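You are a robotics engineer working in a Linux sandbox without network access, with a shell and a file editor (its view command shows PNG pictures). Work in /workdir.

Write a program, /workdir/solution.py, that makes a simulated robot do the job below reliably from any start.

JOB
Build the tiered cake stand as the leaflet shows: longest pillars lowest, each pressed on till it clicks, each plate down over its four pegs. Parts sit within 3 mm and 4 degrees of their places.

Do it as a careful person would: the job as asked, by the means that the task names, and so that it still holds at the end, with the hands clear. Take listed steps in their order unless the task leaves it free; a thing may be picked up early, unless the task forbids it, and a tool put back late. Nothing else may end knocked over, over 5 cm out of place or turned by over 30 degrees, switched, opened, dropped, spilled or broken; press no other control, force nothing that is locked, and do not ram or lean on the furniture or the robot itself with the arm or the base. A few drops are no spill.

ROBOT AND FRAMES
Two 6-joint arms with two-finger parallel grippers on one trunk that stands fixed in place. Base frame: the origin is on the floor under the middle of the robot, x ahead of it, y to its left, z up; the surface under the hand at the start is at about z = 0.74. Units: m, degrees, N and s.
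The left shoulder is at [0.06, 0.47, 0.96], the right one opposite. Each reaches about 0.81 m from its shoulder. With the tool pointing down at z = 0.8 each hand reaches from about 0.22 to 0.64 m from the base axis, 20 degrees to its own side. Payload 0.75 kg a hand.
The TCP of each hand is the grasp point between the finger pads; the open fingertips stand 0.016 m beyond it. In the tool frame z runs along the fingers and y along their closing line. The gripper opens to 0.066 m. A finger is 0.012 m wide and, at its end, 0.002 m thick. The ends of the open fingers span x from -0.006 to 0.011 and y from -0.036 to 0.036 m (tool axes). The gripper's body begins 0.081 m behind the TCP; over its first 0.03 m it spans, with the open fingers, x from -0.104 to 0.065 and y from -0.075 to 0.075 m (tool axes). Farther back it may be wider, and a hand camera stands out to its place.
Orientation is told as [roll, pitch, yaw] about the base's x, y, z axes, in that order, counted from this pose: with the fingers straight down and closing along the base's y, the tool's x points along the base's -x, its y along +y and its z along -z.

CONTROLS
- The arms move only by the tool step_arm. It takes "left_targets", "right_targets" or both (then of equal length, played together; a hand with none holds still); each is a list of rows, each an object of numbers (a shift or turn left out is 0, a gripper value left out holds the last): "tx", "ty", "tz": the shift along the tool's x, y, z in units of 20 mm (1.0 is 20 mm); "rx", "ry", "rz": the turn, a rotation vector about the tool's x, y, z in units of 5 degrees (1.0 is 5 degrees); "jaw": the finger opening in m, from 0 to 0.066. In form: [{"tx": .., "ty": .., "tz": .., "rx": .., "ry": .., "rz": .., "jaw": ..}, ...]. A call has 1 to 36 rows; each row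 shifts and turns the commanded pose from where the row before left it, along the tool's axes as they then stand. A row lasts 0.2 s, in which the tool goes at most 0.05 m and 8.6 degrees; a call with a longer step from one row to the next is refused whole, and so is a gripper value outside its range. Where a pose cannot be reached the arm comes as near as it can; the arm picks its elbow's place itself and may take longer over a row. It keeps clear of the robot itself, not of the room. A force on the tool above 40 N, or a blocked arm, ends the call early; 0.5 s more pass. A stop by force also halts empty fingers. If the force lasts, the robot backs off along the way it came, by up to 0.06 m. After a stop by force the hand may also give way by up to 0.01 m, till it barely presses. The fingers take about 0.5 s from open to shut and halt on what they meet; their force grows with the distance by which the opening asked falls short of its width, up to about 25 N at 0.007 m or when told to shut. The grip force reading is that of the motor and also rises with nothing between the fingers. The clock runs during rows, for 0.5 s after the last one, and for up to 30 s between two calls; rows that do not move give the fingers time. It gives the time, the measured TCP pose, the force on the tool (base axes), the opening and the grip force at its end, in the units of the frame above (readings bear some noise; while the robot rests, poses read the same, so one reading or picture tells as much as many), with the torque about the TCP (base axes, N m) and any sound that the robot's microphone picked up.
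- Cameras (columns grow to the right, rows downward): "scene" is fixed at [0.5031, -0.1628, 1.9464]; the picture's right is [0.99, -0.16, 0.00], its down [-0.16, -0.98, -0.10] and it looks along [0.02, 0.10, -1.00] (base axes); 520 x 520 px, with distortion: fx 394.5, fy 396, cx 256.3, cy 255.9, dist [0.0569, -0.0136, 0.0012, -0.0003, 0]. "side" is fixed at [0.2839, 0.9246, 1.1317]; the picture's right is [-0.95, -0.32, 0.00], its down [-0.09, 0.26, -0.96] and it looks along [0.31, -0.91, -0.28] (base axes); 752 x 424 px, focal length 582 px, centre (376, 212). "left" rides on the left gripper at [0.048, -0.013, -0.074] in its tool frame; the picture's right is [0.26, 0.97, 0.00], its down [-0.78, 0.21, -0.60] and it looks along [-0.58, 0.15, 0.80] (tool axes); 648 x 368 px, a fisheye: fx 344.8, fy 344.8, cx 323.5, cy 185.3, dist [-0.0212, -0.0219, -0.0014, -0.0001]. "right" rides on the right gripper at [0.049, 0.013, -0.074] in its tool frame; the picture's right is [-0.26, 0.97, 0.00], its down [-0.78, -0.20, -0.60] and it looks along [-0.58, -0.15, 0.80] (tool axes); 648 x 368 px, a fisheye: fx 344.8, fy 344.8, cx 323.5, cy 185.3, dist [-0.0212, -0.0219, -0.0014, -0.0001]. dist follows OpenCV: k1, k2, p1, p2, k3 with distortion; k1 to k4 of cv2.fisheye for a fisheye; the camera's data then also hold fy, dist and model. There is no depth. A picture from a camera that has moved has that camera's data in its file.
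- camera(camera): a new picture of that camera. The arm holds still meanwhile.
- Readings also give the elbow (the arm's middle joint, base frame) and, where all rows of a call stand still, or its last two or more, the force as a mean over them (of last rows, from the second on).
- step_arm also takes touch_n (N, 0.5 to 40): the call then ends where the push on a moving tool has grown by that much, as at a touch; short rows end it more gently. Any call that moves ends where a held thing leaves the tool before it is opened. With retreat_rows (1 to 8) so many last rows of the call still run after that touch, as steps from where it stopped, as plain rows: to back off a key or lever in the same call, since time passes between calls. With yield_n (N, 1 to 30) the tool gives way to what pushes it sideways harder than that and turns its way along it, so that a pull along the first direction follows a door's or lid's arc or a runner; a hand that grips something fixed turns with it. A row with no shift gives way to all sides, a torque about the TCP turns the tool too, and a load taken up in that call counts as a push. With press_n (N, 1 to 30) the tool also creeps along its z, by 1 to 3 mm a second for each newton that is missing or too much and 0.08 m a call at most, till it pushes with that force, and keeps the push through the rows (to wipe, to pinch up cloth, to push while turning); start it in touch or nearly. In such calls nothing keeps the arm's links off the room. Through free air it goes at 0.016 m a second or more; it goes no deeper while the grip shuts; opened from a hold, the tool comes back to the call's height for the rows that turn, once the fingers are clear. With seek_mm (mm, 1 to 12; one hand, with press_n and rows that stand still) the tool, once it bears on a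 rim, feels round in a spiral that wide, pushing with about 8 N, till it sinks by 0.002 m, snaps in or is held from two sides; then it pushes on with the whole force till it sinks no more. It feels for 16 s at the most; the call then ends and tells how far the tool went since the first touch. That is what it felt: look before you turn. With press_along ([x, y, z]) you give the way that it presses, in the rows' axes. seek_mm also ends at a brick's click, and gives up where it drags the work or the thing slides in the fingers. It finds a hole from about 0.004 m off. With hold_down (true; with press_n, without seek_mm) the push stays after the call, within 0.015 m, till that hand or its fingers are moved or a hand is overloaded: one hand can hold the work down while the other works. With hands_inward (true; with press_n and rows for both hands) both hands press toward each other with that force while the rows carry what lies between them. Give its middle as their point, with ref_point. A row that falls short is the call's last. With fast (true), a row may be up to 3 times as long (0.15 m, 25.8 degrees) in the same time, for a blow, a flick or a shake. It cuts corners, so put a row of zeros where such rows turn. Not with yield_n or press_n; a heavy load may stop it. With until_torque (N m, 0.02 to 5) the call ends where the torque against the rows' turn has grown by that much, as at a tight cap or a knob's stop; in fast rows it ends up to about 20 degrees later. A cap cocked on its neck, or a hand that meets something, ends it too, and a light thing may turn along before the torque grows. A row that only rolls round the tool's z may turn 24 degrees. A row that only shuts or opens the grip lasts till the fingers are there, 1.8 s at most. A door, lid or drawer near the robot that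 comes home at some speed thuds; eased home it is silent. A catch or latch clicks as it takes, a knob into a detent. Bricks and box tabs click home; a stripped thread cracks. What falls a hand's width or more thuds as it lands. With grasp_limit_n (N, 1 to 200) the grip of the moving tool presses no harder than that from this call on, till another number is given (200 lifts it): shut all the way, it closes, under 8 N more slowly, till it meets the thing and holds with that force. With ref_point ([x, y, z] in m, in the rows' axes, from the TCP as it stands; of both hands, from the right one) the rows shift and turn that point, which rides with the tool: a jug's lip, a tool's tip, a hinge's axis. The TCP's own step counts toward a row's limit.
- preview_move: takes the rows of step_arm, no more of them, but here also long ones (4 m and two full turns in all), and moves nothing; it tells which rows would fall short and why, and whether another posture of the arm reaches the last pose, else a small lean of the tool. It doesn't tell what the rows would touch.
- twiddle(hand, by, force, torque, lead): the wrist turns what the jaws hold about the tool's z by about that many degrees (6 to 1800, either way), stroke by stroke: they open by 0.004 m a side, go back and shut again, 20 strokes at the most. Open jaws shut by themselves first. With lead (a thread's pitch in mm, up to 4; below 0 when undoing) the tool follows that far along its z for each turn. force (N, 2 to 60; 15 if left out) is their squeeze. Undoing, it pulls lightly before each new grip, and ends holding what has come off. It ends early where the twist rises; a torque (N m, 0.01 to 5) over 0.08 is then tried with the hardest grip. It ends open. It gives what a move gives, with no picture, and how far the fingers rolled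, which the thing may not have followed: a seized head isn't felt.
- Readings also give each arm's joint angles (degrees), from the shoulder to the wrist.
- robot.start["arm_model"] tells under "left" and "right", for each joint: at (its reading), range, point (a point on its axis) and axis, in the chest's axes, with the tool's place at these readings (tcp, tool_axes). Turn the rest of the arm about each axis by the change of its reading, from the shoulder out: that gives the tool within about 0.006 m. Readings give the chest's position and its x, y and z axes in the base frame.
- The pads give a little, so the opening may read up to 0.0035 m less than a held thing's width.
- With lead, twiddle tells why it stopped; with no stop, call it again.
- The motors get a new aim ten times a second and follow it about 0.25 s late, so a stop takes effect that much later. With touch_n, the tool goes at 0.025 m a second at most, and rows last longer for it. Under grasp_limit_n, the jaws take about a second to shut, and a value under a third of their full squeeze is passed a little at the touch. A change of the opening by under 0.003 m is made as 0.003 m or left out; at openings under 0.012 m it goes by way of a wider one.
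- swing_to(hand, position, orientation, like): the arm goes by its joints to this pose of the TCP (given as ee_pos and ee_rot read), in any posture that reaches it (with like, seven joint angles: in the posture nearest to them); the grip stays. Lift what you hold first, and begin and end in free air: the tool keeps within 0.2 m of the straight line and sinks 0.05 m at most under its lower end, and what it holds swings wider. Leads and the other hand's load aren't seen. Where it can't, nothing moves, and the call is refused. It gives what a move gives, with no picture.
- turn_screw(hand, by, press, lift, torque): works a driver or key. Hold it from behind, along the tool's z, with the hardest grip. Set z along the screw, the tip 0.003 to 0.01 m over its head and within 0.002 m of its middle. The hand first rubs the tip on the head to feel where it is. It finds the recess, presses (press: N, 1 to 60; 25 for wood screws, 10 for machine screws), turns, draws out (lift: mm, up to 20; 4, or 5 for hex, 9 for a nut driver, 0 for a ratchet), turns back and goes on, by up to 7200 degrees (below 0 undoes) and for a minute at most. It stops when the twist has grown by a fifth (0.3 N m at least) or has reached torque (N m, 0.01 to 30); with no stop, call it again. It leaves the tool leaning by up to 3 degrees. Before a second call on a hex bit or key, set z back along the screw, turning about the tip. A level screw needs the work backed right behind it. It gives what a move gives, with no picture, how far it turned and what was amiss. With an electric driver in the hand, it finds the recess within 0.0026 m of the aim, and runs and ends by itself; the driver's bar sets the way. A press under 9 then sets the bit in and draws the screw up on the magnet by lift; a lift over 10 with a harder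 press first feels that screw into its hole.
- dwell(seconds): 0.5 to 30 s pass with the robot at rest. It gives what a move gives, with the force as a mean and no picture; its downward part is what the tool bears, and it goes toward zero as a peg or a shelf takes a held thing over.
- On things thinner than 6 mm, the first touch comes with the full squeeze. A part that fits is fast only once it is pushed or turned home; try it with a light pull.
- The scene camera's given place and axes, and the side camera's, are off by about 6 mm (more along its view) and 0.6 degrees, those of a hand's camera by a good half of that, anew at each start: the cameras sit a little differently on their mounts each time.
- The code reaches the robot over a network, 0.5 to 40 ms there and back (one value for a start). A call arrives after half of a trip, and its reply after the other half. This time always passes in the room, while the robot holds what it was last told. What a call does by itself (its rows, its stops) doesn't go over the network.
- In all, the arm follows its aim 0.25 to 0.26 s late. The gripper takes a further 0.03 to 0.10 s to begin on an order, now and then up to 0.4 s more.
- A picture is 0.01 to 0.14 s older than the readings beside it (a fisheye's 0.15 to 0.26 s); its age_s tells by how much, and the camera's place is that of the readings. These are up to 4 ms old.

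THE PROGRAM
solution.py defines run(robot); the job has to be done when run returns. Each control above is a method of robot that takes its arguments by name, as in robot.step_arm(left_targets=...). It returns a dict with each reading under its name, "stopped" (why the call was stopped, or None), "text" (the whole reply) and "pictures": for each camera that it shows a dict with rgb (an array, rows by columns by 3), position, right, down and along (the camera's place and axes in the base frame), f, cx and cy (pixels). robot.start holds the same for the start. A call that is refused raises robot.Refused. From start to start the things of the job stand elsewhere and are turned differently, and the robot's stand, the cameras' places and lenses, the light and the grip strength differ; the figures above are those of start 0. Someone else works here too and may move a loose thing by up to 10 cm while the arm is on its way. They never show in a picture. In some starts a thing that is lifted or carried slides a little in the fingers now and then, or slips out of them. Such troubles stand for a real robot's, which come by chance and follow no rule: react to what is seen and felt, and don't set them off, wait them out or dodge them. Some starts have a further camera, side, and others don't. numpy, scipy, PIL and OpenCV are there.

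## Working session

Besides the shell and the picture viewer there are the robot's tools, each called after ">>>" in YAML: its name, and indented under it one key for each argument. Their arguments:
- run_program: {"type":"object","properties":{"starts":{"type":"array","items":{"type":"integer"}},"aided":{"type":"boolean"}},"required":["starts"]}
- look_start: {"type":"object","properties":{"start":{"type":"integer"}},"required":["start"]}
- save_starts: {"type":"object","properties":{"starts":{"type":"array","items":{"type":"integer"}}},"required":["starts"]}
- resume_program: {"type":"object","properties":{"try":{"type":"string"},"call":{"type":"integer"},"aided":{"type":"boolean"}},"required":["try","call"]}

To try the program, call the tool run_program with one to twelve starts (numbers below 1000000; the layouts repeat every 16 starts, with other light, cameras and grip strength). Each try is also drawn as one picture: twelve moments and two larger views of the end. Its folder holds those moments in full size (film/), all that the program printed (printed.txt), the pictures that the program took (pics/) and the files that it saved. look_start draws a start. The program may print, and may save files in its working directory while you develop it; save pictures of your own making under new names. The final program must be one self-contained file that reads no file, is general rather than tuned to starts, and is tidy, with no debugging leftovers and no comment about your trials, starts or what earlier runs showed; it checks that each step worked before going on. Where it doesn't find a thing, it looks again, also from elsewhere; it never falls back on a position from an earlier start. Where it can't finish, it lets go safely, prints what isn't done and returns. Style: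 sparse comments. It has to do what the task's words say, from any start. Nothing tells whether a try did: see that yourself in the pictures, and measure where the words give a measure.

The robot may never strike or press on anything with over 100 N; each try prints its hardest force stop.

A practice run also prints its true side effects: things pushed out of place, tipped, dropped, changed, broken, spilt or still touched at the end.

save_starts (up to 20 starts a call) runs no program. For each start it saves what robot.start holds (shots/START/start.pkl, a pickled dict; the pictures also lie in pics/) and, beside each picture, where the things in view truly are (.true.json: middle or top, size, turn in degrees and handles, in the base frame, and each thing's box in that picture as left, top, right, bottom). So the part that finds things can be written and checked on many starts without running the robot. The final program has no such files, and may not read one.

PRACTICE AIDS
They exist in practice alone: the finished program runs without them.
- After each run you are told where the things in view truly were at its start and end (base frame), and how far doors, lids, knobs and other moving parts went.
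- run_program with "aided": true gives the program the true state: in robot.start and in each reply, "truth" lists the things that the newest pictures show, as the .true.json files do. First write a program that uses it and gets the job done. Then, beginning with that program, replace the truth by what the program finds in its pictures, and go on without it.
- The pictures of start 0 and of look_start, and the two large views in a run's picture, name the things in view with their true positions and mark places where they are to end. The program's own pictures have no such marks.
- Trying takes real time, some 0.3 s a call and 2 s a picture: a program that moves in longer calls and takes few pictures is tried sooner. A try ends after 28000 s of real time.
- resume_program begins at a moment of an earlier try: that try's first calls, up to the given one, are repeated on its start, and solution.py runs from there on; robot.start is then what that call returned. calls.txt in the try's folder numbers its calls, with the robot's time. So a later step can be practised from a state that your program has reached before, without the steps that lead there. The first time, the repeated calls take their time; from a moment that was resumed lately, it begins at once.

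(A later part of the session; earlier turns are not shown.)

```bash
cd /workdir && cat m/g_plan.py
```

```text
# ---------------------------------------------------------------- planning

TRAY, TRAY_RIM, ABOVE_CLUTTER = TABLE + 0.008, TABLE + 0.011, TABLE + 0.085
GRIP_HEIGHT = 0.042, 0.032, 0.022
GRIP_ANGLES = 50, 45, 55, 60, 65, 70, 40
ANY_SEAT = {50: 0, 55: 0, 45: 0, 60: 0.5}
SWING_ROOM, EDGE_MARGIN = 0.022, 0.14
DETOURS = (0, 0), (0, 6), (6, 0), (6, 6), (0, 14), (14, 0), (14, 14), (24, 24), (36, 36)
Choice = namedtuple("Choice", "cost M jaw")
NO_CHOICE = Choice(np.inf, None, None)
Plan = namedtuple("Plan", "cost arm part pick rest")
NO_PLAN = Plan(np.inf, None, None, None, None)


def cheapest(options, default=NO_CHOICE):
    return min([default, *options], key=lambda option: option.cost)


@functools.lru_cache(None)
def hand_points(side, jaw):
    """Points all over the hand, in the tool's axes."""
    def prism(outline, half, y=0.0):
        return [(x, y + sign * half, z) for x, z in outline for sign in (1, -1)]

    hulls = finger_hulls(jaw) + [
        prism([(-0.017, -0.075), (0.020, -0.075), (0.020, -0.105), (-0.017, -0.105)], 0.077),
        prism([(-0.104, -0.104), (-0.116, -0.125), (-0.038, -0.150), (-0.038, -0.092)], 0.030),
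        prism([(0.057, -0.075), (0.066, -0.088), (0.020, -0.110), (0.040, -0.070)], 0.019, 0.013 * SIDES[side]),
        prism([(-0.040, -0.140), (0.040, -0.140), (0.040, -0.240), (-0.040, -0.240)], 0.040)]
    points = np.vstack([np.linspace(a, b, int(norm(np.subtract(a, b)) / (0.006 if i < 2 else 0.016)) + 2)
                        for i, hull in enumerate(hulls) for a, b in itertools.combinations(hull, 2)])
    return thinned(points, 0.003)


def laden_points(arm):
    """Points all over the hand and what it holds."""
    points = [hand_points(arm.side, round(max(arm.jaw, arm.opening), 2))]
    for row in arm.part.cylinders(inverse(arm.hold)) if arm.part else ():
        points += [apply(along(row[3:6], row[:3]), ring(r, int(400 * r) + 5, z))
                   for z in (0, row[6]) for r in np.arange(row[7], 0, -0.015)]
    return np.vstack(points)


def hold_at(height, depth, heading, tilt, roll=np.pi):
    """The tool's pose in a part's axes, with the part's axis this deep between the pads."""
    R = tool_axes(heading, tilt, roll)
    return pose(R, UP * height - R @ [FINGER_X, 0, depth])


def pinch(heading, tilt, roll=np.pi):
    """A hold on a knob or peg, with the fingertips just above the plate."""
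    return hold_at(0.003 + 0.008 * np.cos(tilt) + 0.005 * np.sin(tilt), 0.008, heading, tilt, roll)


def fingers_down(M, hold, lean=0.0):
    """The tool's pose for a pillar lying at M, rolled about it so that the fingers come from above."""
    return along(M[:3, 2], M[:3, 3]) @ pose(rot(2, lean - np.pi / 2 - heading_of(hold))) @ hold


def strain(q):
    """Grows toward the ends of the joints' ranges and the straight wrist."""
    free = np.degrees(np.minimum(q - SAFE_LOW, SAFE_HIGH - q))
    return np.exp(-free / [10, 4, 6, 15, 6, 4]).sum()


class World:
    """What stands where, and how much room it leaves the hands."""

    def __init__(self, plates):
        self.plates, self.loose, self.failed = plates, [], []
        self.site = self.leaflet = self.wall = self.table = None
        self.squeeze = 0.0

    @property
    def top(self):
        return [plate for plate in self.plates if plate.placed][-1]

    @property
    def begun(self):
        return bool(self.plates[0].filled)

    @property
    def progress(self):
        return sum(plate.placed + len(plate.filled) for plate in self.plates)

    @property
    def spare(self):
        return [plate for plate in self.plates if not plate.placed]

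    def find_bounds(self):
        """The leaflet stands behind the left tray, and a wall past the right one and the robot's own side."""
        places = np.array([plate.M[:2, 3] for plate in self.plates])
        self.leaflet = places[2:, 0].max() + 0.11, places[0, 1] + 0.1
        self.wall = min(places[:, 1].min() - 0.335, -0.642)

    def obstacles(self, *left_out):
        """Cylinders for all parts but these; a plate that is left out takes its pillars with it."""
        plates = [plate for plate in self.plates if plate not in left_out]
        things = plates + [pillar for plate in plates for pillar in plate.pillars()]
        return solids(things + [pillar for pillar in self.loose if pillar not in left_out])

    def outlook(self, tier):
        """The space that the stand will fill by the time that these pillars go on."""
        pieces, z = [], TABLE
        for shape, body in zip(SHAPES[:tier + 1], PILLAR_BODY):
            pieces.append((0, 0, z, z + shape.thickness, shape.radius))
            z += shape.thickness + body
            pieces.append((0, 0, z - body, z + 0.008, shape.pegs + COLLAR))
        return upright(pose(p=[*self.site[:2], 0]), pieces)

    def spots(self, pillar, others):
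        """Level places with room to lay a pillar: their costs, and the middle and axis that it would have."""
        table = self.table
        grid = table.GRID[::3, ::3].reshape(-1, 3)
        grid = grid[(table.at(table.inside, grid) > 0.035) & (grid[:, 0] < self.leaflet[0] - 0.08)]
        middles, axes = np.repeat(grid, 6, 0), np.tile(ring(1, 12)[:6], (len(grid), 1))
        lines = middles[:, None] + axes[:, None] * np.linspace(-0.5, 0.5, 3)[:, None] * (pillar.body + 0.01)
        inside, on_tray, on_wood = (table.at(chart, lines).min(1) for chart in (table.inside, table.on_tray, table.on_wood))
        lift = UP * (COLLAR + (TRAY - TABLE) * (on_tray > 0))[:, None]
        gaps = cylinder_gaps((lines + lift[:, None]).reshape(-1, 3), others).reshape(len(lines), -1).min(1) - COLLAR
        costs = 3 * np.exp(-gaps / 0.012) + (on_tray == 0) * (0.4 + 5 * np.exp(-inside / 0.04))
        good = (inside > 0.035) & (np.maximum(on_tray, on_wood) > 0.02) & (gaps > 0.01)
        return costs[good], (middles + lift)[good], axes[good]

    def room(self, M, points, cylinders, floor=TRAY_RIM, tip_floor=None):
        """The least gap around a tool's points, less an allowance that grows away from the fingertips."""
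        reach, tips, points = norm(points, axis=1), points[:, 2] > -0.03, apply(M, points)
        gaps = np.minimum(points[:, 2] - np.where(tips, tip_floor or floor, floor), points[:, 0] - 0.17)
        behind = (points[:, 1] > self.leaflet[1]) & (points[:, 2] < 1.05)
        gaps[behind] = np.minimum(gaps[behind], self.leaflet[0] - points[behind, 0])
        tops = np.maximum(cylinders[:, 2], cylinders[:, 2] + cylinders[:, 5] * cylinders[:, 6])
        near = (norm(cylinders[:, :2] - M[:2, 3], axis=1) < cylinders[:, 6] + cylinders[:, 7] + 0.25)
        near &= tops > points[:, 2].min() - 0.06
        low = points[:, 2] < tops[near].max(initial=0) + 0.06
        if low.any():
            gaps[low] = np.minimum(gaps[low], cylinder_gaps(points[low], cylinders[near]).min(1))
        return min((gaps - 0.0015 - 0.035 * np.minimum(reach, 0.15)).min(), 0.04)

    def off_wall(self, M, points):
        return apply(M, points)[:, 1].min() - self.wall

    def choose(self, arm, poses, jaws, cylinders, tip_floor=None, rise=0.05, shoulder_limit=np.inf):
        """The best of these poses for the hand to come straight down to, and to open or shut in."""
        best = NO_CHOICE
        for M in poses:
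            qs = arm.solve(M), arm.solve(moved(M, UP * rise))
            if qs[0] is None or qs[1] is None or qs[0][1] > shoulder_limit or np.abs(qs[0] - qs[1]).max() > rad(45):
                continue
            if self.off_wall(M, hand_points(arm.side, jaws[0])) + self.squeeze < 0:
                continue
            failures = sum(norm((M - other)[:3, 3]) < 0.012 and norm(turn_between(M, other)) < rad(18)
                           for other in self.failed)
            for jaw in jaws:
                cost = max(map(strain, qs)) + 40 * (jaws[0] - jaw) + 1.5 * failures ** 2
                points, room = hand_points(arm.side, jaw), np.inf
                for lift in (0, 0.015, 0.04):
                    if cost < best.cost and room > 0:
                        gap = self.room(moved(M, UP * lift), points, cylinders, tip_floor=tip_floor)
                        room = min(room, gap + self.squeeze)
                if 0 < room < np.inf:
                    best = cheapest([Choice(cost + 3 * np.exp(-room / 0.003), M, jaw)], best)
        return best

    def pick(self, arm, pillar, others, degrees, roll=np.pi, height=None):
        """The best way to take a pillar with the fingers at this angle to its axis."""
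        height, tilt = height or GRIP_HEIGHT[pillar.tier], rad(degrees)
        if pillar.standing:
            poses = [pillar.M @ hold_at(height, 0.005, heading, tilt, roll) for heading in rad(np.arange(0, 360, 10))]
            return self.choose(arm, poses, (0.044, 0.038), others)
        M = fingers_down(pillar.M, hold_at(height, 0.008, 0, tilt, roll))
        jaws = (0.044, 0.038, 0.032) if pillar.middle[2] > TRAY + COLLAR - 0.002 else (0.032,)
        best = self.choose(arm, [M], jaws, others, M[2, 3] - 0.03)
        floor = pillar.middle[2] - abs(pillar.M[2, 2]) * pillar.body / 2 - COLLAR
        for lean, extra in ((12, 1.5), (22, 4)):
            if best.cost > extra:
                poses = [fingers_down(pillar.M, hold_at(height, 0.009, 0, tilt, roll), rad(way * lean)) for way in (1, -1)]
                pick = self.choose(arm, poses, (0.03,), others, floor - 0.002)
                best = cheapest([pick._replace(cost=pick.cost + extra)], best)
        return best

    def any_picks(self, arm, pillar):
        """Ways to take a pillar that need not suit setting it on a peg."""
        others = self.obstacles(pillar)
        if pillar.standing:
            return [self.pick(arm, pillar, others, degrees, roll) for degrees in (40, 50) for roll in (0, np.pi)]
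        heights = {round(h, 3) for h in (0.021, pillar.body / 2, pillar.body - 0.025)}
        picks = [self.pick(arm, pillar, others, degrees, roll, height)
                 for degrees in range(45, 151, 15) for roll in (0, np.pi) for height in heights]
        if pillar.body < WIDE - 0.018:
            middle = along(pillar.M[:3, 2], apply(pillar.M, UP * (pillar.body / 2 + 0.004))) @ pose(rot(0, -np.pi / 2))
            poses = [middle @ hold_at(0, 0.008, 0, rad(degrees), roll)
                     for degrees in range(-45, 46, 15) for roll in (0, np.pi)]
            by_ends = self.choose(arm, poses, (WIDE,), others, middle[2, 3] - 0.03)
            picks.append(by_ends._replace(cost=by_ends.cost + 1.5))
        return picks

    def next_peg(self, arm):
        """The empty peg farthest from this arm, so that no pillar stands in the way of a later one."""
        plate = self.top
        return max(set(range(4)) - plate.filled, key=lambda i: norm(apply(plate.M, plate.pegs[i]) - shoulder(arm.side)))

    def seat(self, arm, hold):
        """The best way to set a pillar that is held so on the next peg, with shoulder travel left for pressing."""
        peg = apply(self.top.M, self.top.pegs[self.next_peg(arm)])
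        poses = [pose(rot(2, heading), peg) @ hold for heading in rad(np.arange(0, 360, 5))]
        return self.choose(arm, poses, (0.044, 0.038, 0.034), self.obstacles(), rise=0.025, shoulder_limit=rad(63.2))

    def seat_costs(self, arm):
        height = GRIP_HEIGHT[self.top.level]
        return {degrees: self.seat(arm, hold_at(height, 0.007, 0, rad(degrees))).cost + abs(degrees - 50) / 25
                for degrees in GRIP_ANGLES}

    def direct_plan(self, arm, pillar, others, seat_costs, best=NO_PLAN):
        """The cheapest pick of a pillar that also lets the arm set it on the next peg, or else best."""
        for degrees, cost in seat_costs.items():
            if cost < best.cost:
                pick = self.pick(arm, pillar, others, degrees)
                best = cheapest([Plan(cost + pick.cost, arm, pillar, pick, None)], best)
        return best

    def lay_down(self, arm, pillar, hold, rest):
        """The way to bring a held pillar to a resting pose."""
        M = rest @ hold if abs(rest[2, 2]) > 0.7 else fingers_down(rest, hold)
        jaws = (WIDE,) if abs(hold[2, 1]) > 0.7 else (0.044, 0.036)
        return self.choose(arm, [M], jaws, self.obstacles(pillar), M[2, 3] - 0.03)

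    def rests(self, arm, pillar, setter, seat_costs):
        """Poses to lay a pillar in with their costs, lowest for those from which the setter can mount it."""
        others, rests = np.vstack([self.obstacles(pillar), self.outlook(pillar.tier)]), []
        costs, middles, axes = self.spots(pillar, others)
        costs += 2 * norm(middles - pillar.middle, axis=1)
        costs += sum(4 * np.abs(norm((middles - shoulder(each.side))[:, :2], axis=1) - 0.47) for each in (arm, setter))
        for _ in range(min(len(costs), 50)):
            best = costs.argmin()
            for axis in (axes[best], -axes[best]):
                rest = along(axis, middles[best] - axis * pillar.body / 2)
                then = self.direct_plan(setter, Pillar(pillar.tier, rest), others, seat_costs)
                rests.append((costs[best] + min(then.cost, 12), rest))
            costs[(norm(middles - middles[best], axis=1) < 0.04) & (axes @ axes[best] > 0.99)] = np.inf
        return sorted((rest for rest in rests if rest[0] < np.inf), key=lambda rest: rest[0])

    def staging_plan(self, arm, pillar, setter, seat_costs):
        """The cheapest way to lay a pillar somewhere better."""
        best = NO_PLAN
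        picks = sorted((pick for pick in self.any_picks(arm, pillar) if pick.M is not None), key=lambda pick: pick.cost)
        for (cost, rest), pick in itertools.product(self.rests(arm, pillar, setter, seat_costs) if picks else (), picks):
            if cost + pick.cost < best.cost:
                drop = self.lay_down(arm, pillar, inverse(pillar.M) @ pick.M, rest)
                best = cheapest([Plan(cost + pick.cost + drop.cost, arm, pillar, pick, rest)], best)
        return best

    def best_site(self):
        """The place near the base, on bare wood, that both arms reach best."""
        table, base = self.table, self.plates[0].M[:3, 3]
        shifts = np.array(list(itertools.product(range(-22, 9), range(-16, 17), [0]))) * 0.005

        def clearance(points):
            return np.minimum(table.at(table.on_wood, points), table.at(table.inside, points) + 0.005)

        needed = min(SHAPES[0].radius + 0.012, clearance([base])[0])
        free = (clearance(base + shifts) >= needed) & (clearance(base + shifts / 2) >= needed - 0.003)
        right, left = (norm((base + shifts - shoulder(side))[:, :2], axis=1) for side in SIDES)
        costs = 60 * np.maximum(right - 0.65, 0) + 45 * np.maximum(left - 0.69, 0) + 6 * norm(shifts, axis=1)
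        return base + shifts[np.argmin(np.where(free, costs + 0.4 * shifts.any(1), np.inf))]

    def astray(self, pillar):
        """Whether a pillar lies on a plate."""
        return pillar.middle[2] > floor_at(self.plates, pillar.middle) > TABLE + 0.006

    def in_the_way(self, arm, pillar):
        """Whether the base would run into a pillar on its way to the site, or the stand would hem it in."""
        base, axis = self.plates[0].M[:3, 3], apply(pillar.M, np.outer([0, 0.5, 1], UP * pillar.body))
        gap = min(norm((axis - base - t * (self.site - base))[:, :2], axis=1).min() for t in (0.5, 1)) - SHAPES[0].radius
        if gap > 0.08 or (gap < COLLAR + 0.008 and norm(self.site - base) > 0.012):
            return gap < 0.08
        return self.direct_plan(arm, pillar, self.outlook(pillar.tier), ANY_SEAT).cost > 4

    def drag_plan(self, arm, shift):
        """The cheapest hold on a peg of the base that leads the way."""
        base, best = self.plates[0], NO_PLAN
        for index, peg in enumerate(base.pegs):
            trailing = 1 - unit(base.M[:3, :3] @ peg) @ unit(shift)
            others = np.vstack([self.around(base), np.delete(base.cylinders()[1:], index, 0)])
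            for degrees in (10, 20, 30, 40) if trailing < 0.6 else ():
                poses = [base.M @ pose(p=peg) @ pinch(heading, rad(degrees)) for heading in rad(np.arange(0, 360, 15))]
                pick = self.choose(arm, [M for M in poses if arm.solve(moved(M, shift)) is not None], (0.034,), others, TABLE)
                best = cheapest([Plan(pick.cost + 4 * trailing + degrees / 60, arm, base, pick, None)], best)
        return best

    def homes(self, plate):
        """The four poses in which a plate lies over the pillars of the one below."""
        below = self.plates[plate.level - 1]
        height = PILLAR_BODY[below.level] + plate.shape.thickness
        return [below.M @ pose(rot(2, turn), UP * height) for turn in rad([45, 135, 225, 315])]

    def home_cost(self, arm, q, M):
        ends = arm.solve(M), arm.solve(moved(M, UP * 0.025))
        if ends[0] is None or ends[1] is None:
            return np.inf
        return max(map(strain, ends)) + 2.5 * (abs(ends[0][5] - q[5]) > rad(130))

    def around(self, plate):
        """The obstacles for fingers that come down beside a plate's knob or pegs."""
        return np.vstack([self.obstacles(plate), plate.cylinders(moved(plate.M, -0.006 * UP))[:1]])

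    def plate_plan(self, arm, plate):
        """The cheapest pick of a plate by its knob that also lets the arm bring it home."""
        best, others = NO_PLAN, np.vstack([self.around(plate), plate.cylinders()[1:-1]])
        for degrees, roll in [(d, np.pi) for d in range(10, 51, 5)] + [(d, 0) for d in (0, 10, 20, 40, 45, 50)]:
            for heading in rad(np.arange(0, 360, 5)):
                hold = pinch(heading, rad(degrees), roll)
                q = arm.solve(plate.M @ hold)
                if q is not None:
                    cost = min(self.home_cost(arm, q, home @ hold) for home in self.homes(plate)) + abs(degrees - 20) / 40
                    if cost + strain(q) < best.cost:
                        pick = self.choose(arm, [plate.M @ hold], (0.044,), others, TABLE)
                        best = cheapest([Plan(cost + pick.cost, arm, plate, pick, None)], best)
        return best

    def swing_room(self, arm, M, points=None):
        points = laden_points(arm) if points is None else points
        return self.room(M, points, self.obstacles(arm.part), ABOVE_CLUTTER)

    def hover(self, arm, M):
        """The lowest pose straight above M from which the arm can swing freely, or else the highest one."""
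        points, q = laden_points(arm), arm.solve(M, rad(4))
        while self.swing_room(arm, M, points) < SWING_ROOM:
            higher = arm.solve(moved(M, 0.01 * UP), rad(1))
            if higher is None or (q is not None and np.abs(higher - q).max() > rad(20)):
                break
            M, q = moved(M, 0.01 * UP), higher
        return M

    def way_up(self, arm):
        """Poses that raise a held pillar and, where there is room, draw it away from the table's edge."""
        start, points, others = moved(arm.tool, 0.02 * UP), laden_points(arm), self.obstacles(arm.part)
        shifts = np.vstack([np.zeros(3), ring(0.04, 8), ring(0.08, 8)])
        margins = np.minimum(self.table.at(self.table.inside, arm.carried[:3, 3] + shifts), EDGE_MARGIN)
        for shift in shifts[np.argsort(0.4 * norm(shifts, axis=1) - margins)]:
            if not shift.any():
                return [self.hover(arm, arm.tool)]
            goal = self.hover(arm, moved(start, shift))
            poses = [moved(start, (goal - start)[:3, 3] * t) for t in np.linspace(0, 1, 9)]
            qs = [arm.solve(M) for M in poses]
            if all(q is not None and np.abs(q - qs[0]).max() < rad(45) for q in qs):
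                if min(self.room(M, points, others) for M in poses[1:]) > 0.008:
                    return [start, goal]

    def route(self, arm, goal):
        """Joint angles to pass through on the way to a goal, raising the arm and turning it inward as needed."""
        points, start, routes = laden_points(arm), arm.q, []
        needed = min([SWING_ROOM] + [self.swing_room(arm, arm.tool_at(q), points) for q in (start, goal)]) - 0.004
        for lifts, inward in itertools.product(DETOURS, (0, 15)):
            first, last = (rad([inward, -lift, 0, 0, 0, 0]) for lift in lifts)
            stops = [start, start + first, goal + last, goal]
            path = np.vstack([np.linspace(a, b, int(np.abs((b - a) * [1, 1, 1, 0.4, 0.5, 0.3]).max() / rad(2.5)) + 2)
                              for a, b in zip(stops, stops[1:])])
            room = min(min(self.swing_room(arm, M, points), self.off_wall(M, points) + 0.026)
                       for M in map(arm.tool_at, path))
            routes.append((room, stops))
            if room >= needed:
                break
        room, stops = max(routes, key=lambda route: route[0])
        if room < min(needed, 0.003):
            raise Trouble("no free way for the %s arm" % arm.side)
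        return stops[1:]
```

```bash
cd /workdir && sed -n 1,420p m/i_job.py
```

```text
# ---------------------------------------------------------------- the job

HOPS = np.vstack([np.zeros((2, 3)), ring(0.0025, 6), ring(0.0045, 8, phase=0.4)])
PATIENCE = 7


class Builder(Surveyor):
    def __init__(self, robot):
        super().__init__(robot)
        self.stale, self.wary, self.drags = list(self.arms), True, 0
        self.origin = None

    def nearest_first(self, point):
        return sorted(self.arms, key=lambda arm: norm(point - shoulder(arm.side)))

    def lower_onto(self, arm, M, jaw, lying=False):
        """Brings the open fingers straight down around a part. Beside a lying pillar they may meet a tray's rim."""
        arm.jaw = jaw
        self.swing_over(arm, M)
        for height in (0.06, 0.025, 0):
            goal = moved(M, UP * height)
            if arm.tool[2, 3] > goal[2, 3] + 0.008 or not height:
                arm.glide(goal)
            else:
                goal[2, 3] = arm.tool[2, 3]
            LOG.miss(arm, goal)  # DEV
            arm.trim(goal, 0.002 if height else 0.0014)
            LOG.miss(arm, goal)  # DEV
            if lying and not height and arm.bears:
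                LOG.say("rim")  # DEV
                arm.jaw = min(jaw, 0.025)
                arm.glide(moved(arm.tool, 0.004 * UP), learn=False)
                arm.glide(goal, 0.003, learn=False)
                LOG.miss(arm, goal)  # DEV
                goal[2, 3] += 0.005
            if arm.miss(goal) > 0.0045:
                raise Trouble("something is in the way of the %s hand" % arm.side)

    def close_on(self, arm, width):
        arm.set_jaw(0)
        LOG.say("  closed", arm.opening)  # DEV
        if not width - 0.0065 < arm.opening < width + 0.003:
            raise Trouble("the %s hand did not get a proper hold" % arm.side)

    def take(self, plan):
        arm, part = plan.arm, plan.part
        hold = inverse(part.M) @ plan.pick.M
        LOG.say("take", arm.side, getattr(part, "tier", "plate"), "cost %.1f" % plan.cost, part.M[:3, 3].round(3), "angle %.0f" % np.degrees(np.arccos(-hold[2, 2])), plan.pick.jaw, "stage" if plan.rest is not None else "")  # DEV
        arm.jaw, lying = WIDE, False
        self.world.failed.append(plan.pick.M)
        if isinstance(part, Plate):
            self.swing_over(arm, plan.pick.M)
            self.locate(arm, part, [self.look(arm)], 0.002)
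            width = 2 * KNOB_RADIUS + 0.002
        else:
            if not self.confirm(arm, part, plan.pick.M) and self.wary:
                self.wary = False
                raise Trouble("something new lies beside a pillar")
            by_ends = abs(hold[2, 1]) > 0.7
            width, lying = part.body + 0.008 if by_ends else 2 * SHAFT + 0.002, not (by_ends or part.standing)
        self.lower_onto(arm, part.M @ hold, plan.pick.jaw, lying)
        self.close_on(arm, width)
        self.world.failed.pop()
        arm.grip(part)
        self.origin, self.wary = arm.carried, True
        if part in self.world.loose:
            self.world.loose.remove(part)
        for M in self.world.way_up(arm) if isinstance(part, Pillar) else [self.world.hover(arm, arm.tool)]:
            LOG.say("  up", (M - arm.tool)[:3, 3].round(3))  # DEV
            arm.glide(M)
        LOG.drop(arm, "up")  # DEV

    def let_go(self, arm, jaw):
        arm.relax()
        if arm.part:
            arm.part.M = arm.carried
        part, arm.part = arm.part, None
        arm.set_jaw(jaw)
        return part

    def set_down(self, arm, M, jaw):
        """Lowers the load until it rests, and lets go."""
        self.swing_over(arm, M)
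        arm.glide(moved(M, 0.012 * UP))
        arm.trim(moved(M, 0.012 * UP), 0.002)
        arm.glide(moved(M, -0.002 * UP), 0.004, learn=False)
        for depth in (0.005, 0.008, 0.011, 0.014):
            before = arm.tool[2, 3]
            arm.glide(moved(M, -depth * UP), learn=False)
            LOG.miss(arm, M)  # DEV
            if before - arm.tool[2, 3] < 0.0012:
                break
        return self.let_go(arm, jaw)

    def lay(self, arm, rests):
        """Lays the held pillar in the first of these poses that has room, or else back where it came from."""
        for self.world.squeeze, rest in itertools.product((0, 0.003), rests):
            drop = self.world.lay_down(arm, arm.part, arm.hold, rest)
            if drop.M is not None:
                break
        else:
            rest, drop = self.origin, Choice(0, self.origin @ arm.hold, min(arm.opening + 0.018, WIDE))
        pillar = self.set_down(arm, drop.M, drop.jaw)
        axis = UP if pillar.standing else pillar.M[:3, 2] * [1, 1, 0]
        pillar.M = along(axis, [*pillar.M[:2, 3], rest[2, 3]])
        self.world.loose.append(pillar)
        self.rise(arm)

    def stage(self, plan):
        plan.part.moves += 1
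        self.take(plan)
        self.lay(plan.arm, [plan.rest])

    def clear_site(self):
        """Moves one pillar that lies on a plate or in the stand's way, and tells if there was one."""
        world = self.world
        for pillar in world.loose:
            for rank, arm in enumerate(self.nearest_first(pillar.middle)):
                if world.astray(pillar) or not (rank or pillar.moves or world.begun) and world.in_the_way(arm, pillar):
                    plan = world.staging_plan(arm, pillar, arm, ANY_SEAT)
                    if plan.part:
                        self.stage(plan)
                        return True
        return False

    def drag_base(self):
        """Draws the base by a peg toward the site."""
        base = self.plates[0]
        shift = (self.world.site - base.M[:3, 3]) * [1, 1, 0]
        shift /= np.ceil(norm(shift) / 0.055)
        self.drags += 1
        plan = cheapest([self.world.drag_plan(arm, shift) for arm in self.arms], NO_PLAN)
        if plan.part is None:
            return
        arm, hold = plan.arm, inverse(base.M) @ plan.pick.M
        LOG.say("drag", arm.side, shift.round(3), "cost %.1f" % plan.cost)  # DEV
        arm.jaw = WIDE
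        self.swing_over(arm, plan.pick.M)
        self.locate(arm, base, [self.look(arm)], 0.002, hold[:3, 3])
        self.lower_onto(arm, base.M @ hold, plan.pick.jaw)
        self.close_on(arm, 2 * PEG_RADIUS + 0.001)
        start = arm.tool
        for part in np.linspace(0, 1, 4)[1:]:
            arm.glide(moved(start, shift * part), 0.004, force=3 * unit(shift), learn=False, rest=1)
            LOG.miss(arm, moved(start, shift * part))  # DEV
        self.let_go(arm, plan.pick.jaw)
        self.tracker.expect(base, moved(base.M, (arm.tool - start)[:3, 3] * [1, 1, 0]), 0.012, 0.0005, rad(0.1), 0.5)
        base.turn_known = False
        self.rise(arm)
        arm.jaw = WIDE
        self.locate(arm, base, [], 0.002)

    def plan_pillar(self):
        world = self.world
        pillars = [pillar for pillar in world.loose if pillar.tier == world.top.level]
        if not pillars:
            raise Trouble("no %s pillar is to be found" % PILLAR_NAMES[world.top.level])
        for world.squeeze in (0, 0.002, 0.004):
            best, seats = NO_PLAN, {}
            for arm in self.nearest_first(np.mean([pillar.middle for pillar in pillars], 0)):
                seats[arm] = world.seat_costs(arm)
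                for pillar in pillars:
                    best = world.direct_plan(arm, pillar, world.obstacles(pillar), seats[arm], best)
                if best.cost < min(seats[arm].values()) + 2.5 < np.inf:
                    return best
            setter = next((arm for arm in seats if min(seats[arm].values()) < 8), min(seats, key=lambda arm: min(seats[arm].values())))
            neighbours = [other for other in world.loose if other not in pillars
                          and min(norm(other.middle - pillar.middle) for pillar in pillars) < 0.09]
            for group, seat_costs, extra in ((pillars, seats[setter], 1), (neighbours, ANY_SEAT, 6)):
                for pillar in group if best.cost > extra else ():
                    if pillar.moves < 3:
                        plan = world.staging_plan(self.nearest_first(pillar.middle)[0], pillar, setter, seat_costs)
                        best = cheapest([plan._replace(cost=plan.cost + extra + 2 * pillar.moves)], best)
            if best.part and min(seats[setter].values()) < np.inf:
                return best
        raise Trouble("no %s pillar can be brought to its peg" % PILLAR_NAMES[world.top.level])

    def check_hold(self, arm, planned):
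        """Looks at how the pillar lies in the fingers."""
        view = self.look(arm)
        arm.part.M = arm.carried
        before = arm.hold  # DEV
        share = fit_held(arm.part, view)
        if share > 0.22:
            arm.grip(arm.part)
        LOG.say("  held %d share %.2f angle %.1f" % (len(LOG.calls), share, np.degrees(np.arccos(-arm.hold[2, 2]))), arm.part.notes, "foot", ((inverse(arm.hold) - inverse(before))[:3, 3] * 1e3).round(1))  # DEV
        if share <= 0.22 or norm(turn_between(planned, arm.hold)) > rad(11):
            raise Trouble("the pillar does not lie in the hand as it should")
        return view

    def lower_over(self, arm, M, holes, peg_height):
        """Lowers the load to the tool pose M, lining up its holes just above the pegs."""
        arm.trim(moved(M, UP * (peg_height + 0.012)), 0.002)
        arm.glide(moved(M, UP * (peg_height + 0.004)), rest=1)
        arm.align(M, apply(inverse(arm.hold), holes))
        LOG.miss(arm, M)  # DEV
        tips, free = M[2, 3] + peg_height, arm.support
        for _ in range(2):
            if arm.tool[2, 3] > tips - 0.004 and arm.support < free + 2.5:
                arm.sink(tips - 0.006)
                LOG.miss(arm, M)  # DEV
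        if arm.tool[2, 3] < tips - 0.004:
            arm.sink(M[2, 3] - 0.001)
            LOG.miss(arm, M)  # DEV

    def set_pillar(self, arm):
        top, index, planned = self.world.top, self.world.next_peg(arm), arm.hold
        seat = self.world.seat(arm, planned)
        if seat.M is None:
            raise Trouble("the %s arm cannot bring the pillar to its peg" % arm.side)

        def over_peg(shift):
            return pose(rot(2, heading_of(seat.M)), apply(top.M, top.pegs[index]) + shift) @ arm.hold

        self.swing_over(arm, seat.M)
        self.tracker.loosen(top, 0.001, rad(0.7))
        if len(self.locate(arm, top, [self.check_hold(arm, planned)], 0.0015, top.pegs[index])) > 1:
            self.swing_over(arm, over_peg(0))
        self.link.heard, in_air = "", 0
        for hop in HOPS:
            arm.glide(over_peg(hop + 0.022 * UP))
            LOG.drop(arm, "over")  # DEV
            self.check_hold(arm, planned)
            with contextlib.suppress(Trouble):
                self.lower_over(arm, over_peg(hop), np.zeros((1, 3)), PEG_HEIGHT)
                height = arm.tool[2, 3] - over_peg(0)[2, 3]
                for force, depth in arm.press((6, 10, 13, 16, 19, 22, 25)):
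                    LOG.say("   press h %.1f" % ((height - depth) * 1e3), self.link.heard, arm.opening)  # DEV
                    if "snap" in self.link.heard or not -0.005 < height - depth < (0.0055 if force > 6 else 0.009):
                        break
                in_air += not arm.bears and height - depth < 0
            self.tracker.loosen(top, 0.0007, rad(0.4))
            if "snap" in self.link.heard:
                top.filled.add(index)
                self.let_go(arm, seat.jaw)
                return self.rise(arm)
            if in_air > 1 or arm.empty:
                break
            arm.relax()
            arm.glide(moved(arm.tool, 0.012 * UP), learn=False)
        raise Trouble("a pillar would not click onto its peg")

    def mount_pillar(self):
        plan = self.plan_pillar()
        if plan.rest is None:
            self.take(plan)
            self.set_pillar(plan.arm)
        else:
            self.stage(plan)

    def check_plate(self, arm):
        """Looks at how the plate hangs in the fingers."""
        plate, view = arm.part, arm.picture()
        self.tracker.begin(view)
        plate.M = arm.carried
        before = plate.M  # DEV
        share = fit_hanging(plate, view)
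        if share > 0.35:
            arm.grip(plate)
        LOG.say("  hang", len(LOG.calls), share > 0.35, "%.2f" % share, ((plate.M - before)[:3, 3] * 1e3).round(1), np.degrees(turn_between(before, plate.M)).round(1))  # DEV

    def mount_plate(self, plate):
        world, below = self.world, self.world.top
        for world.squeeze in (0, 0.002, 0.004):
            plan = cheapest([world.plate_plan(arm, plate) for arm in self.arms], NO_PLAN)
            if plan.part:
                break
        else:
            raise Trouble("the %s is out of reach" % plate.shape.name)
        arm, hold = plan.arm, inverse(plate.M) @ plan.pick.M
        index = int(np.argmin([world.home_cost(arm, arm.solve(plan.pick.M), home @ hold) for home in world.homes(plate)]))

        def home(shift=0):
            return moved(world.homes(plate)[index], shift) @ arm.hold

        arm.jaw = WIDE
        self.swing_over(arm, moved(world.homes(plate)[index] @ hold, 0.02 * UP))
        self.locate(arm, below, [self.look(arm)], 0.001, below.pegs[0])
        self.take(plan._replace(pick=plan.pick._replace(M=plate.M @ hold)))
        self.check_plate(arm)
        self.swing_over(arm, home())
        self.link.heard = ""  # DEV
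        for hop in HOPS:
            arm.glide(home(hop + 0.02 * UP))
            LOG.drop(arm, "over")  # DEV
            self.check_plate(arm)
            self.lower_over(arm, home(hop), plate.holes, 0.008)
            height = arm.tool[2, 3] - home()[2, 3]
            for _, depth in arm.press((3, 6)):
                LOG.say("   press h %.1f" % ((height - depth) * 1e3), self.link.heard, arm.opening)  # DEV
            if abs(height - depth) < 0.003:
                break
            arm.relax()
            arm.glide(moved(arm.tool, 0.01 * UP), learn=False)
        else:
            raise Trouble("the %s would not go over its pegs" % plate.shape.name)
        self.let_go(arm, 0.044).unsettled = True
        self.tracker.expect(plate, world.homes(plate)[index], 0.0015, 0.003, rad(2), rad(1.5), below)
        self.tracker.loosen(below, 0.0007, rad(0.4))
        self.rise(arm)
        arm.jaw = WIDE
        views, targets = self.locate(arm, plate, [], 0.002), self.outline_of(plate)
        for tolerance in (0.0025, 0.003):
            if self.accept(plate, tolerance):
                return
            self.view_of(arm, targets, views)
        if not self.accept(plate):
            raise Trouble("the %s does not lie down on its pillars" % plate.shape.name)

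    def accept(self, plate, tolerance=0.004):
        """Counts a plate as part of the stand if it lies down on all four pillars, and tells if it does."""
        for M in self.world.homes(plate):
            off = apply(plate.M, plate.holes) - apply(M, plate.holes)
            if np.abs(off).max() < 0.02: LOG.say("  plate lies", (off.mean(0) * 1e3).round(1), (off[:, 2] * 1e3).round(1), (norm(off[:, :2], axis=1).max() * 1e3).round(1))  # DEV
            if np.abs(off).max() < tolerance:
                below = self.world.top
                plate.placed, plate.unsettled, plate.seat = True, False, inverse(below.M) @ M
                self.tracker.expect(plate, M, 0.001, 0.0002, rad(0.1), rad(1), below)
                break
        return plate.placed

    def recover(self):
        """Frees the hands after a step went wrong."""
        for arm in self.arms:
            if arm.part and arm.empty:
                if isinstance(arm.part, Plate):
                    arm.part.unsettled = True
                    self.tracker.expect(arm.part, arm.carried, 0.02, 0.02, rad(5), 1.0)
                arm.part = None
            if not arm.part and arm.jaw == 0:
                self.let_go(arm, min(arm.opening + 0.022, WIDE))
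            if np.abs(arm.q - PARKED).max() > rad(6):
                self.stale = [arm]
                self.rise(arm)
            if isinstance(arm.part, Pillar):
                arm.part.M = arm.carried
                self.lay(arm, [rest for _, rest in self.world.rests(arm, arm.part, arm, ANY_SEAT)])
            elif arm.part:
                plate = self.set_down(arm, self.origin @ arm.hold, 0.044)
                self.tracker.expect(plate, self.origin, 0.005, 0.002, rad(0.3), rad(5))
                self.rise(arm)
            arm.jaw = WIDE
        self.stale = self.stale or list(self.arms)

    def step(self):
        world, top = self.world, self.world.top
        world.squeeze = 0
        if self.stale:
            self.survey(self.stale)
            if max(self.missing()) > 0 and len(self.stale) == 1:
                self.survey([arm for arm in self.arms if arm not in self.stale])
            self.thorough = max(self.missing()) > 0
            self.stale, world.site = [], self.plates[0].M[:3, 3] if world.begun else world.best_site()
            LOG.say("missing", self.missing(), "site", world.site.round(3), (world.site - self.plates[0].M[:3, 3]).round(3))  # DEV
        elif self.clear_site():
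            return
        elif not world.begun and self.drags < 4 and norm((world.site - top.M[:3, 3])[:2]) > 0.012:
            self.drag_base()
        elif len(top.filled) < 4:
            self.mount_pillar()
        elif not self.accept(world.spare[0]):
            self.mount_plate(world.spare[0])

    def build(self):
        troubles, shaken = Counter(), False
        while self.world.spare and troubles[self.world.progress] < PATIENCE:
            try:
                LOG.snap(self, "step")  # DEV
                if shaken:
                    self.recover()
                shaken = False
                self.step()
            except (Trouble, self.link.robot.Refused) as trouble:
                print("Trying again:", trouble)
                LOG.trouble(trouble)  # DEV
                troubles[self.world.progress] += 1
                shaken = True
        for action in [self.recover] * shaken + [functools.partial(self.park, arm) for arm in self.arms]:
            try:
                action()
            except (Trouble, self.link.robot.Refused) as trouble:
                print("Could not get clear:", trouble)
        for plate in self.world.spare:
            below = self.plates[plate.level - 1]
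            print("Not done: the %s, and %d of the %s pillars under it."
                  % (plate.shape.name, 4 - len(below.filled), PILLAR_NAMES[below.level]))


def run(robot):
    builder = Builder(robot)
    LOG.start(builder)  # DEV
    try:  # DEV
        builder.build()
    finally: LOG.save()  # DEV
```

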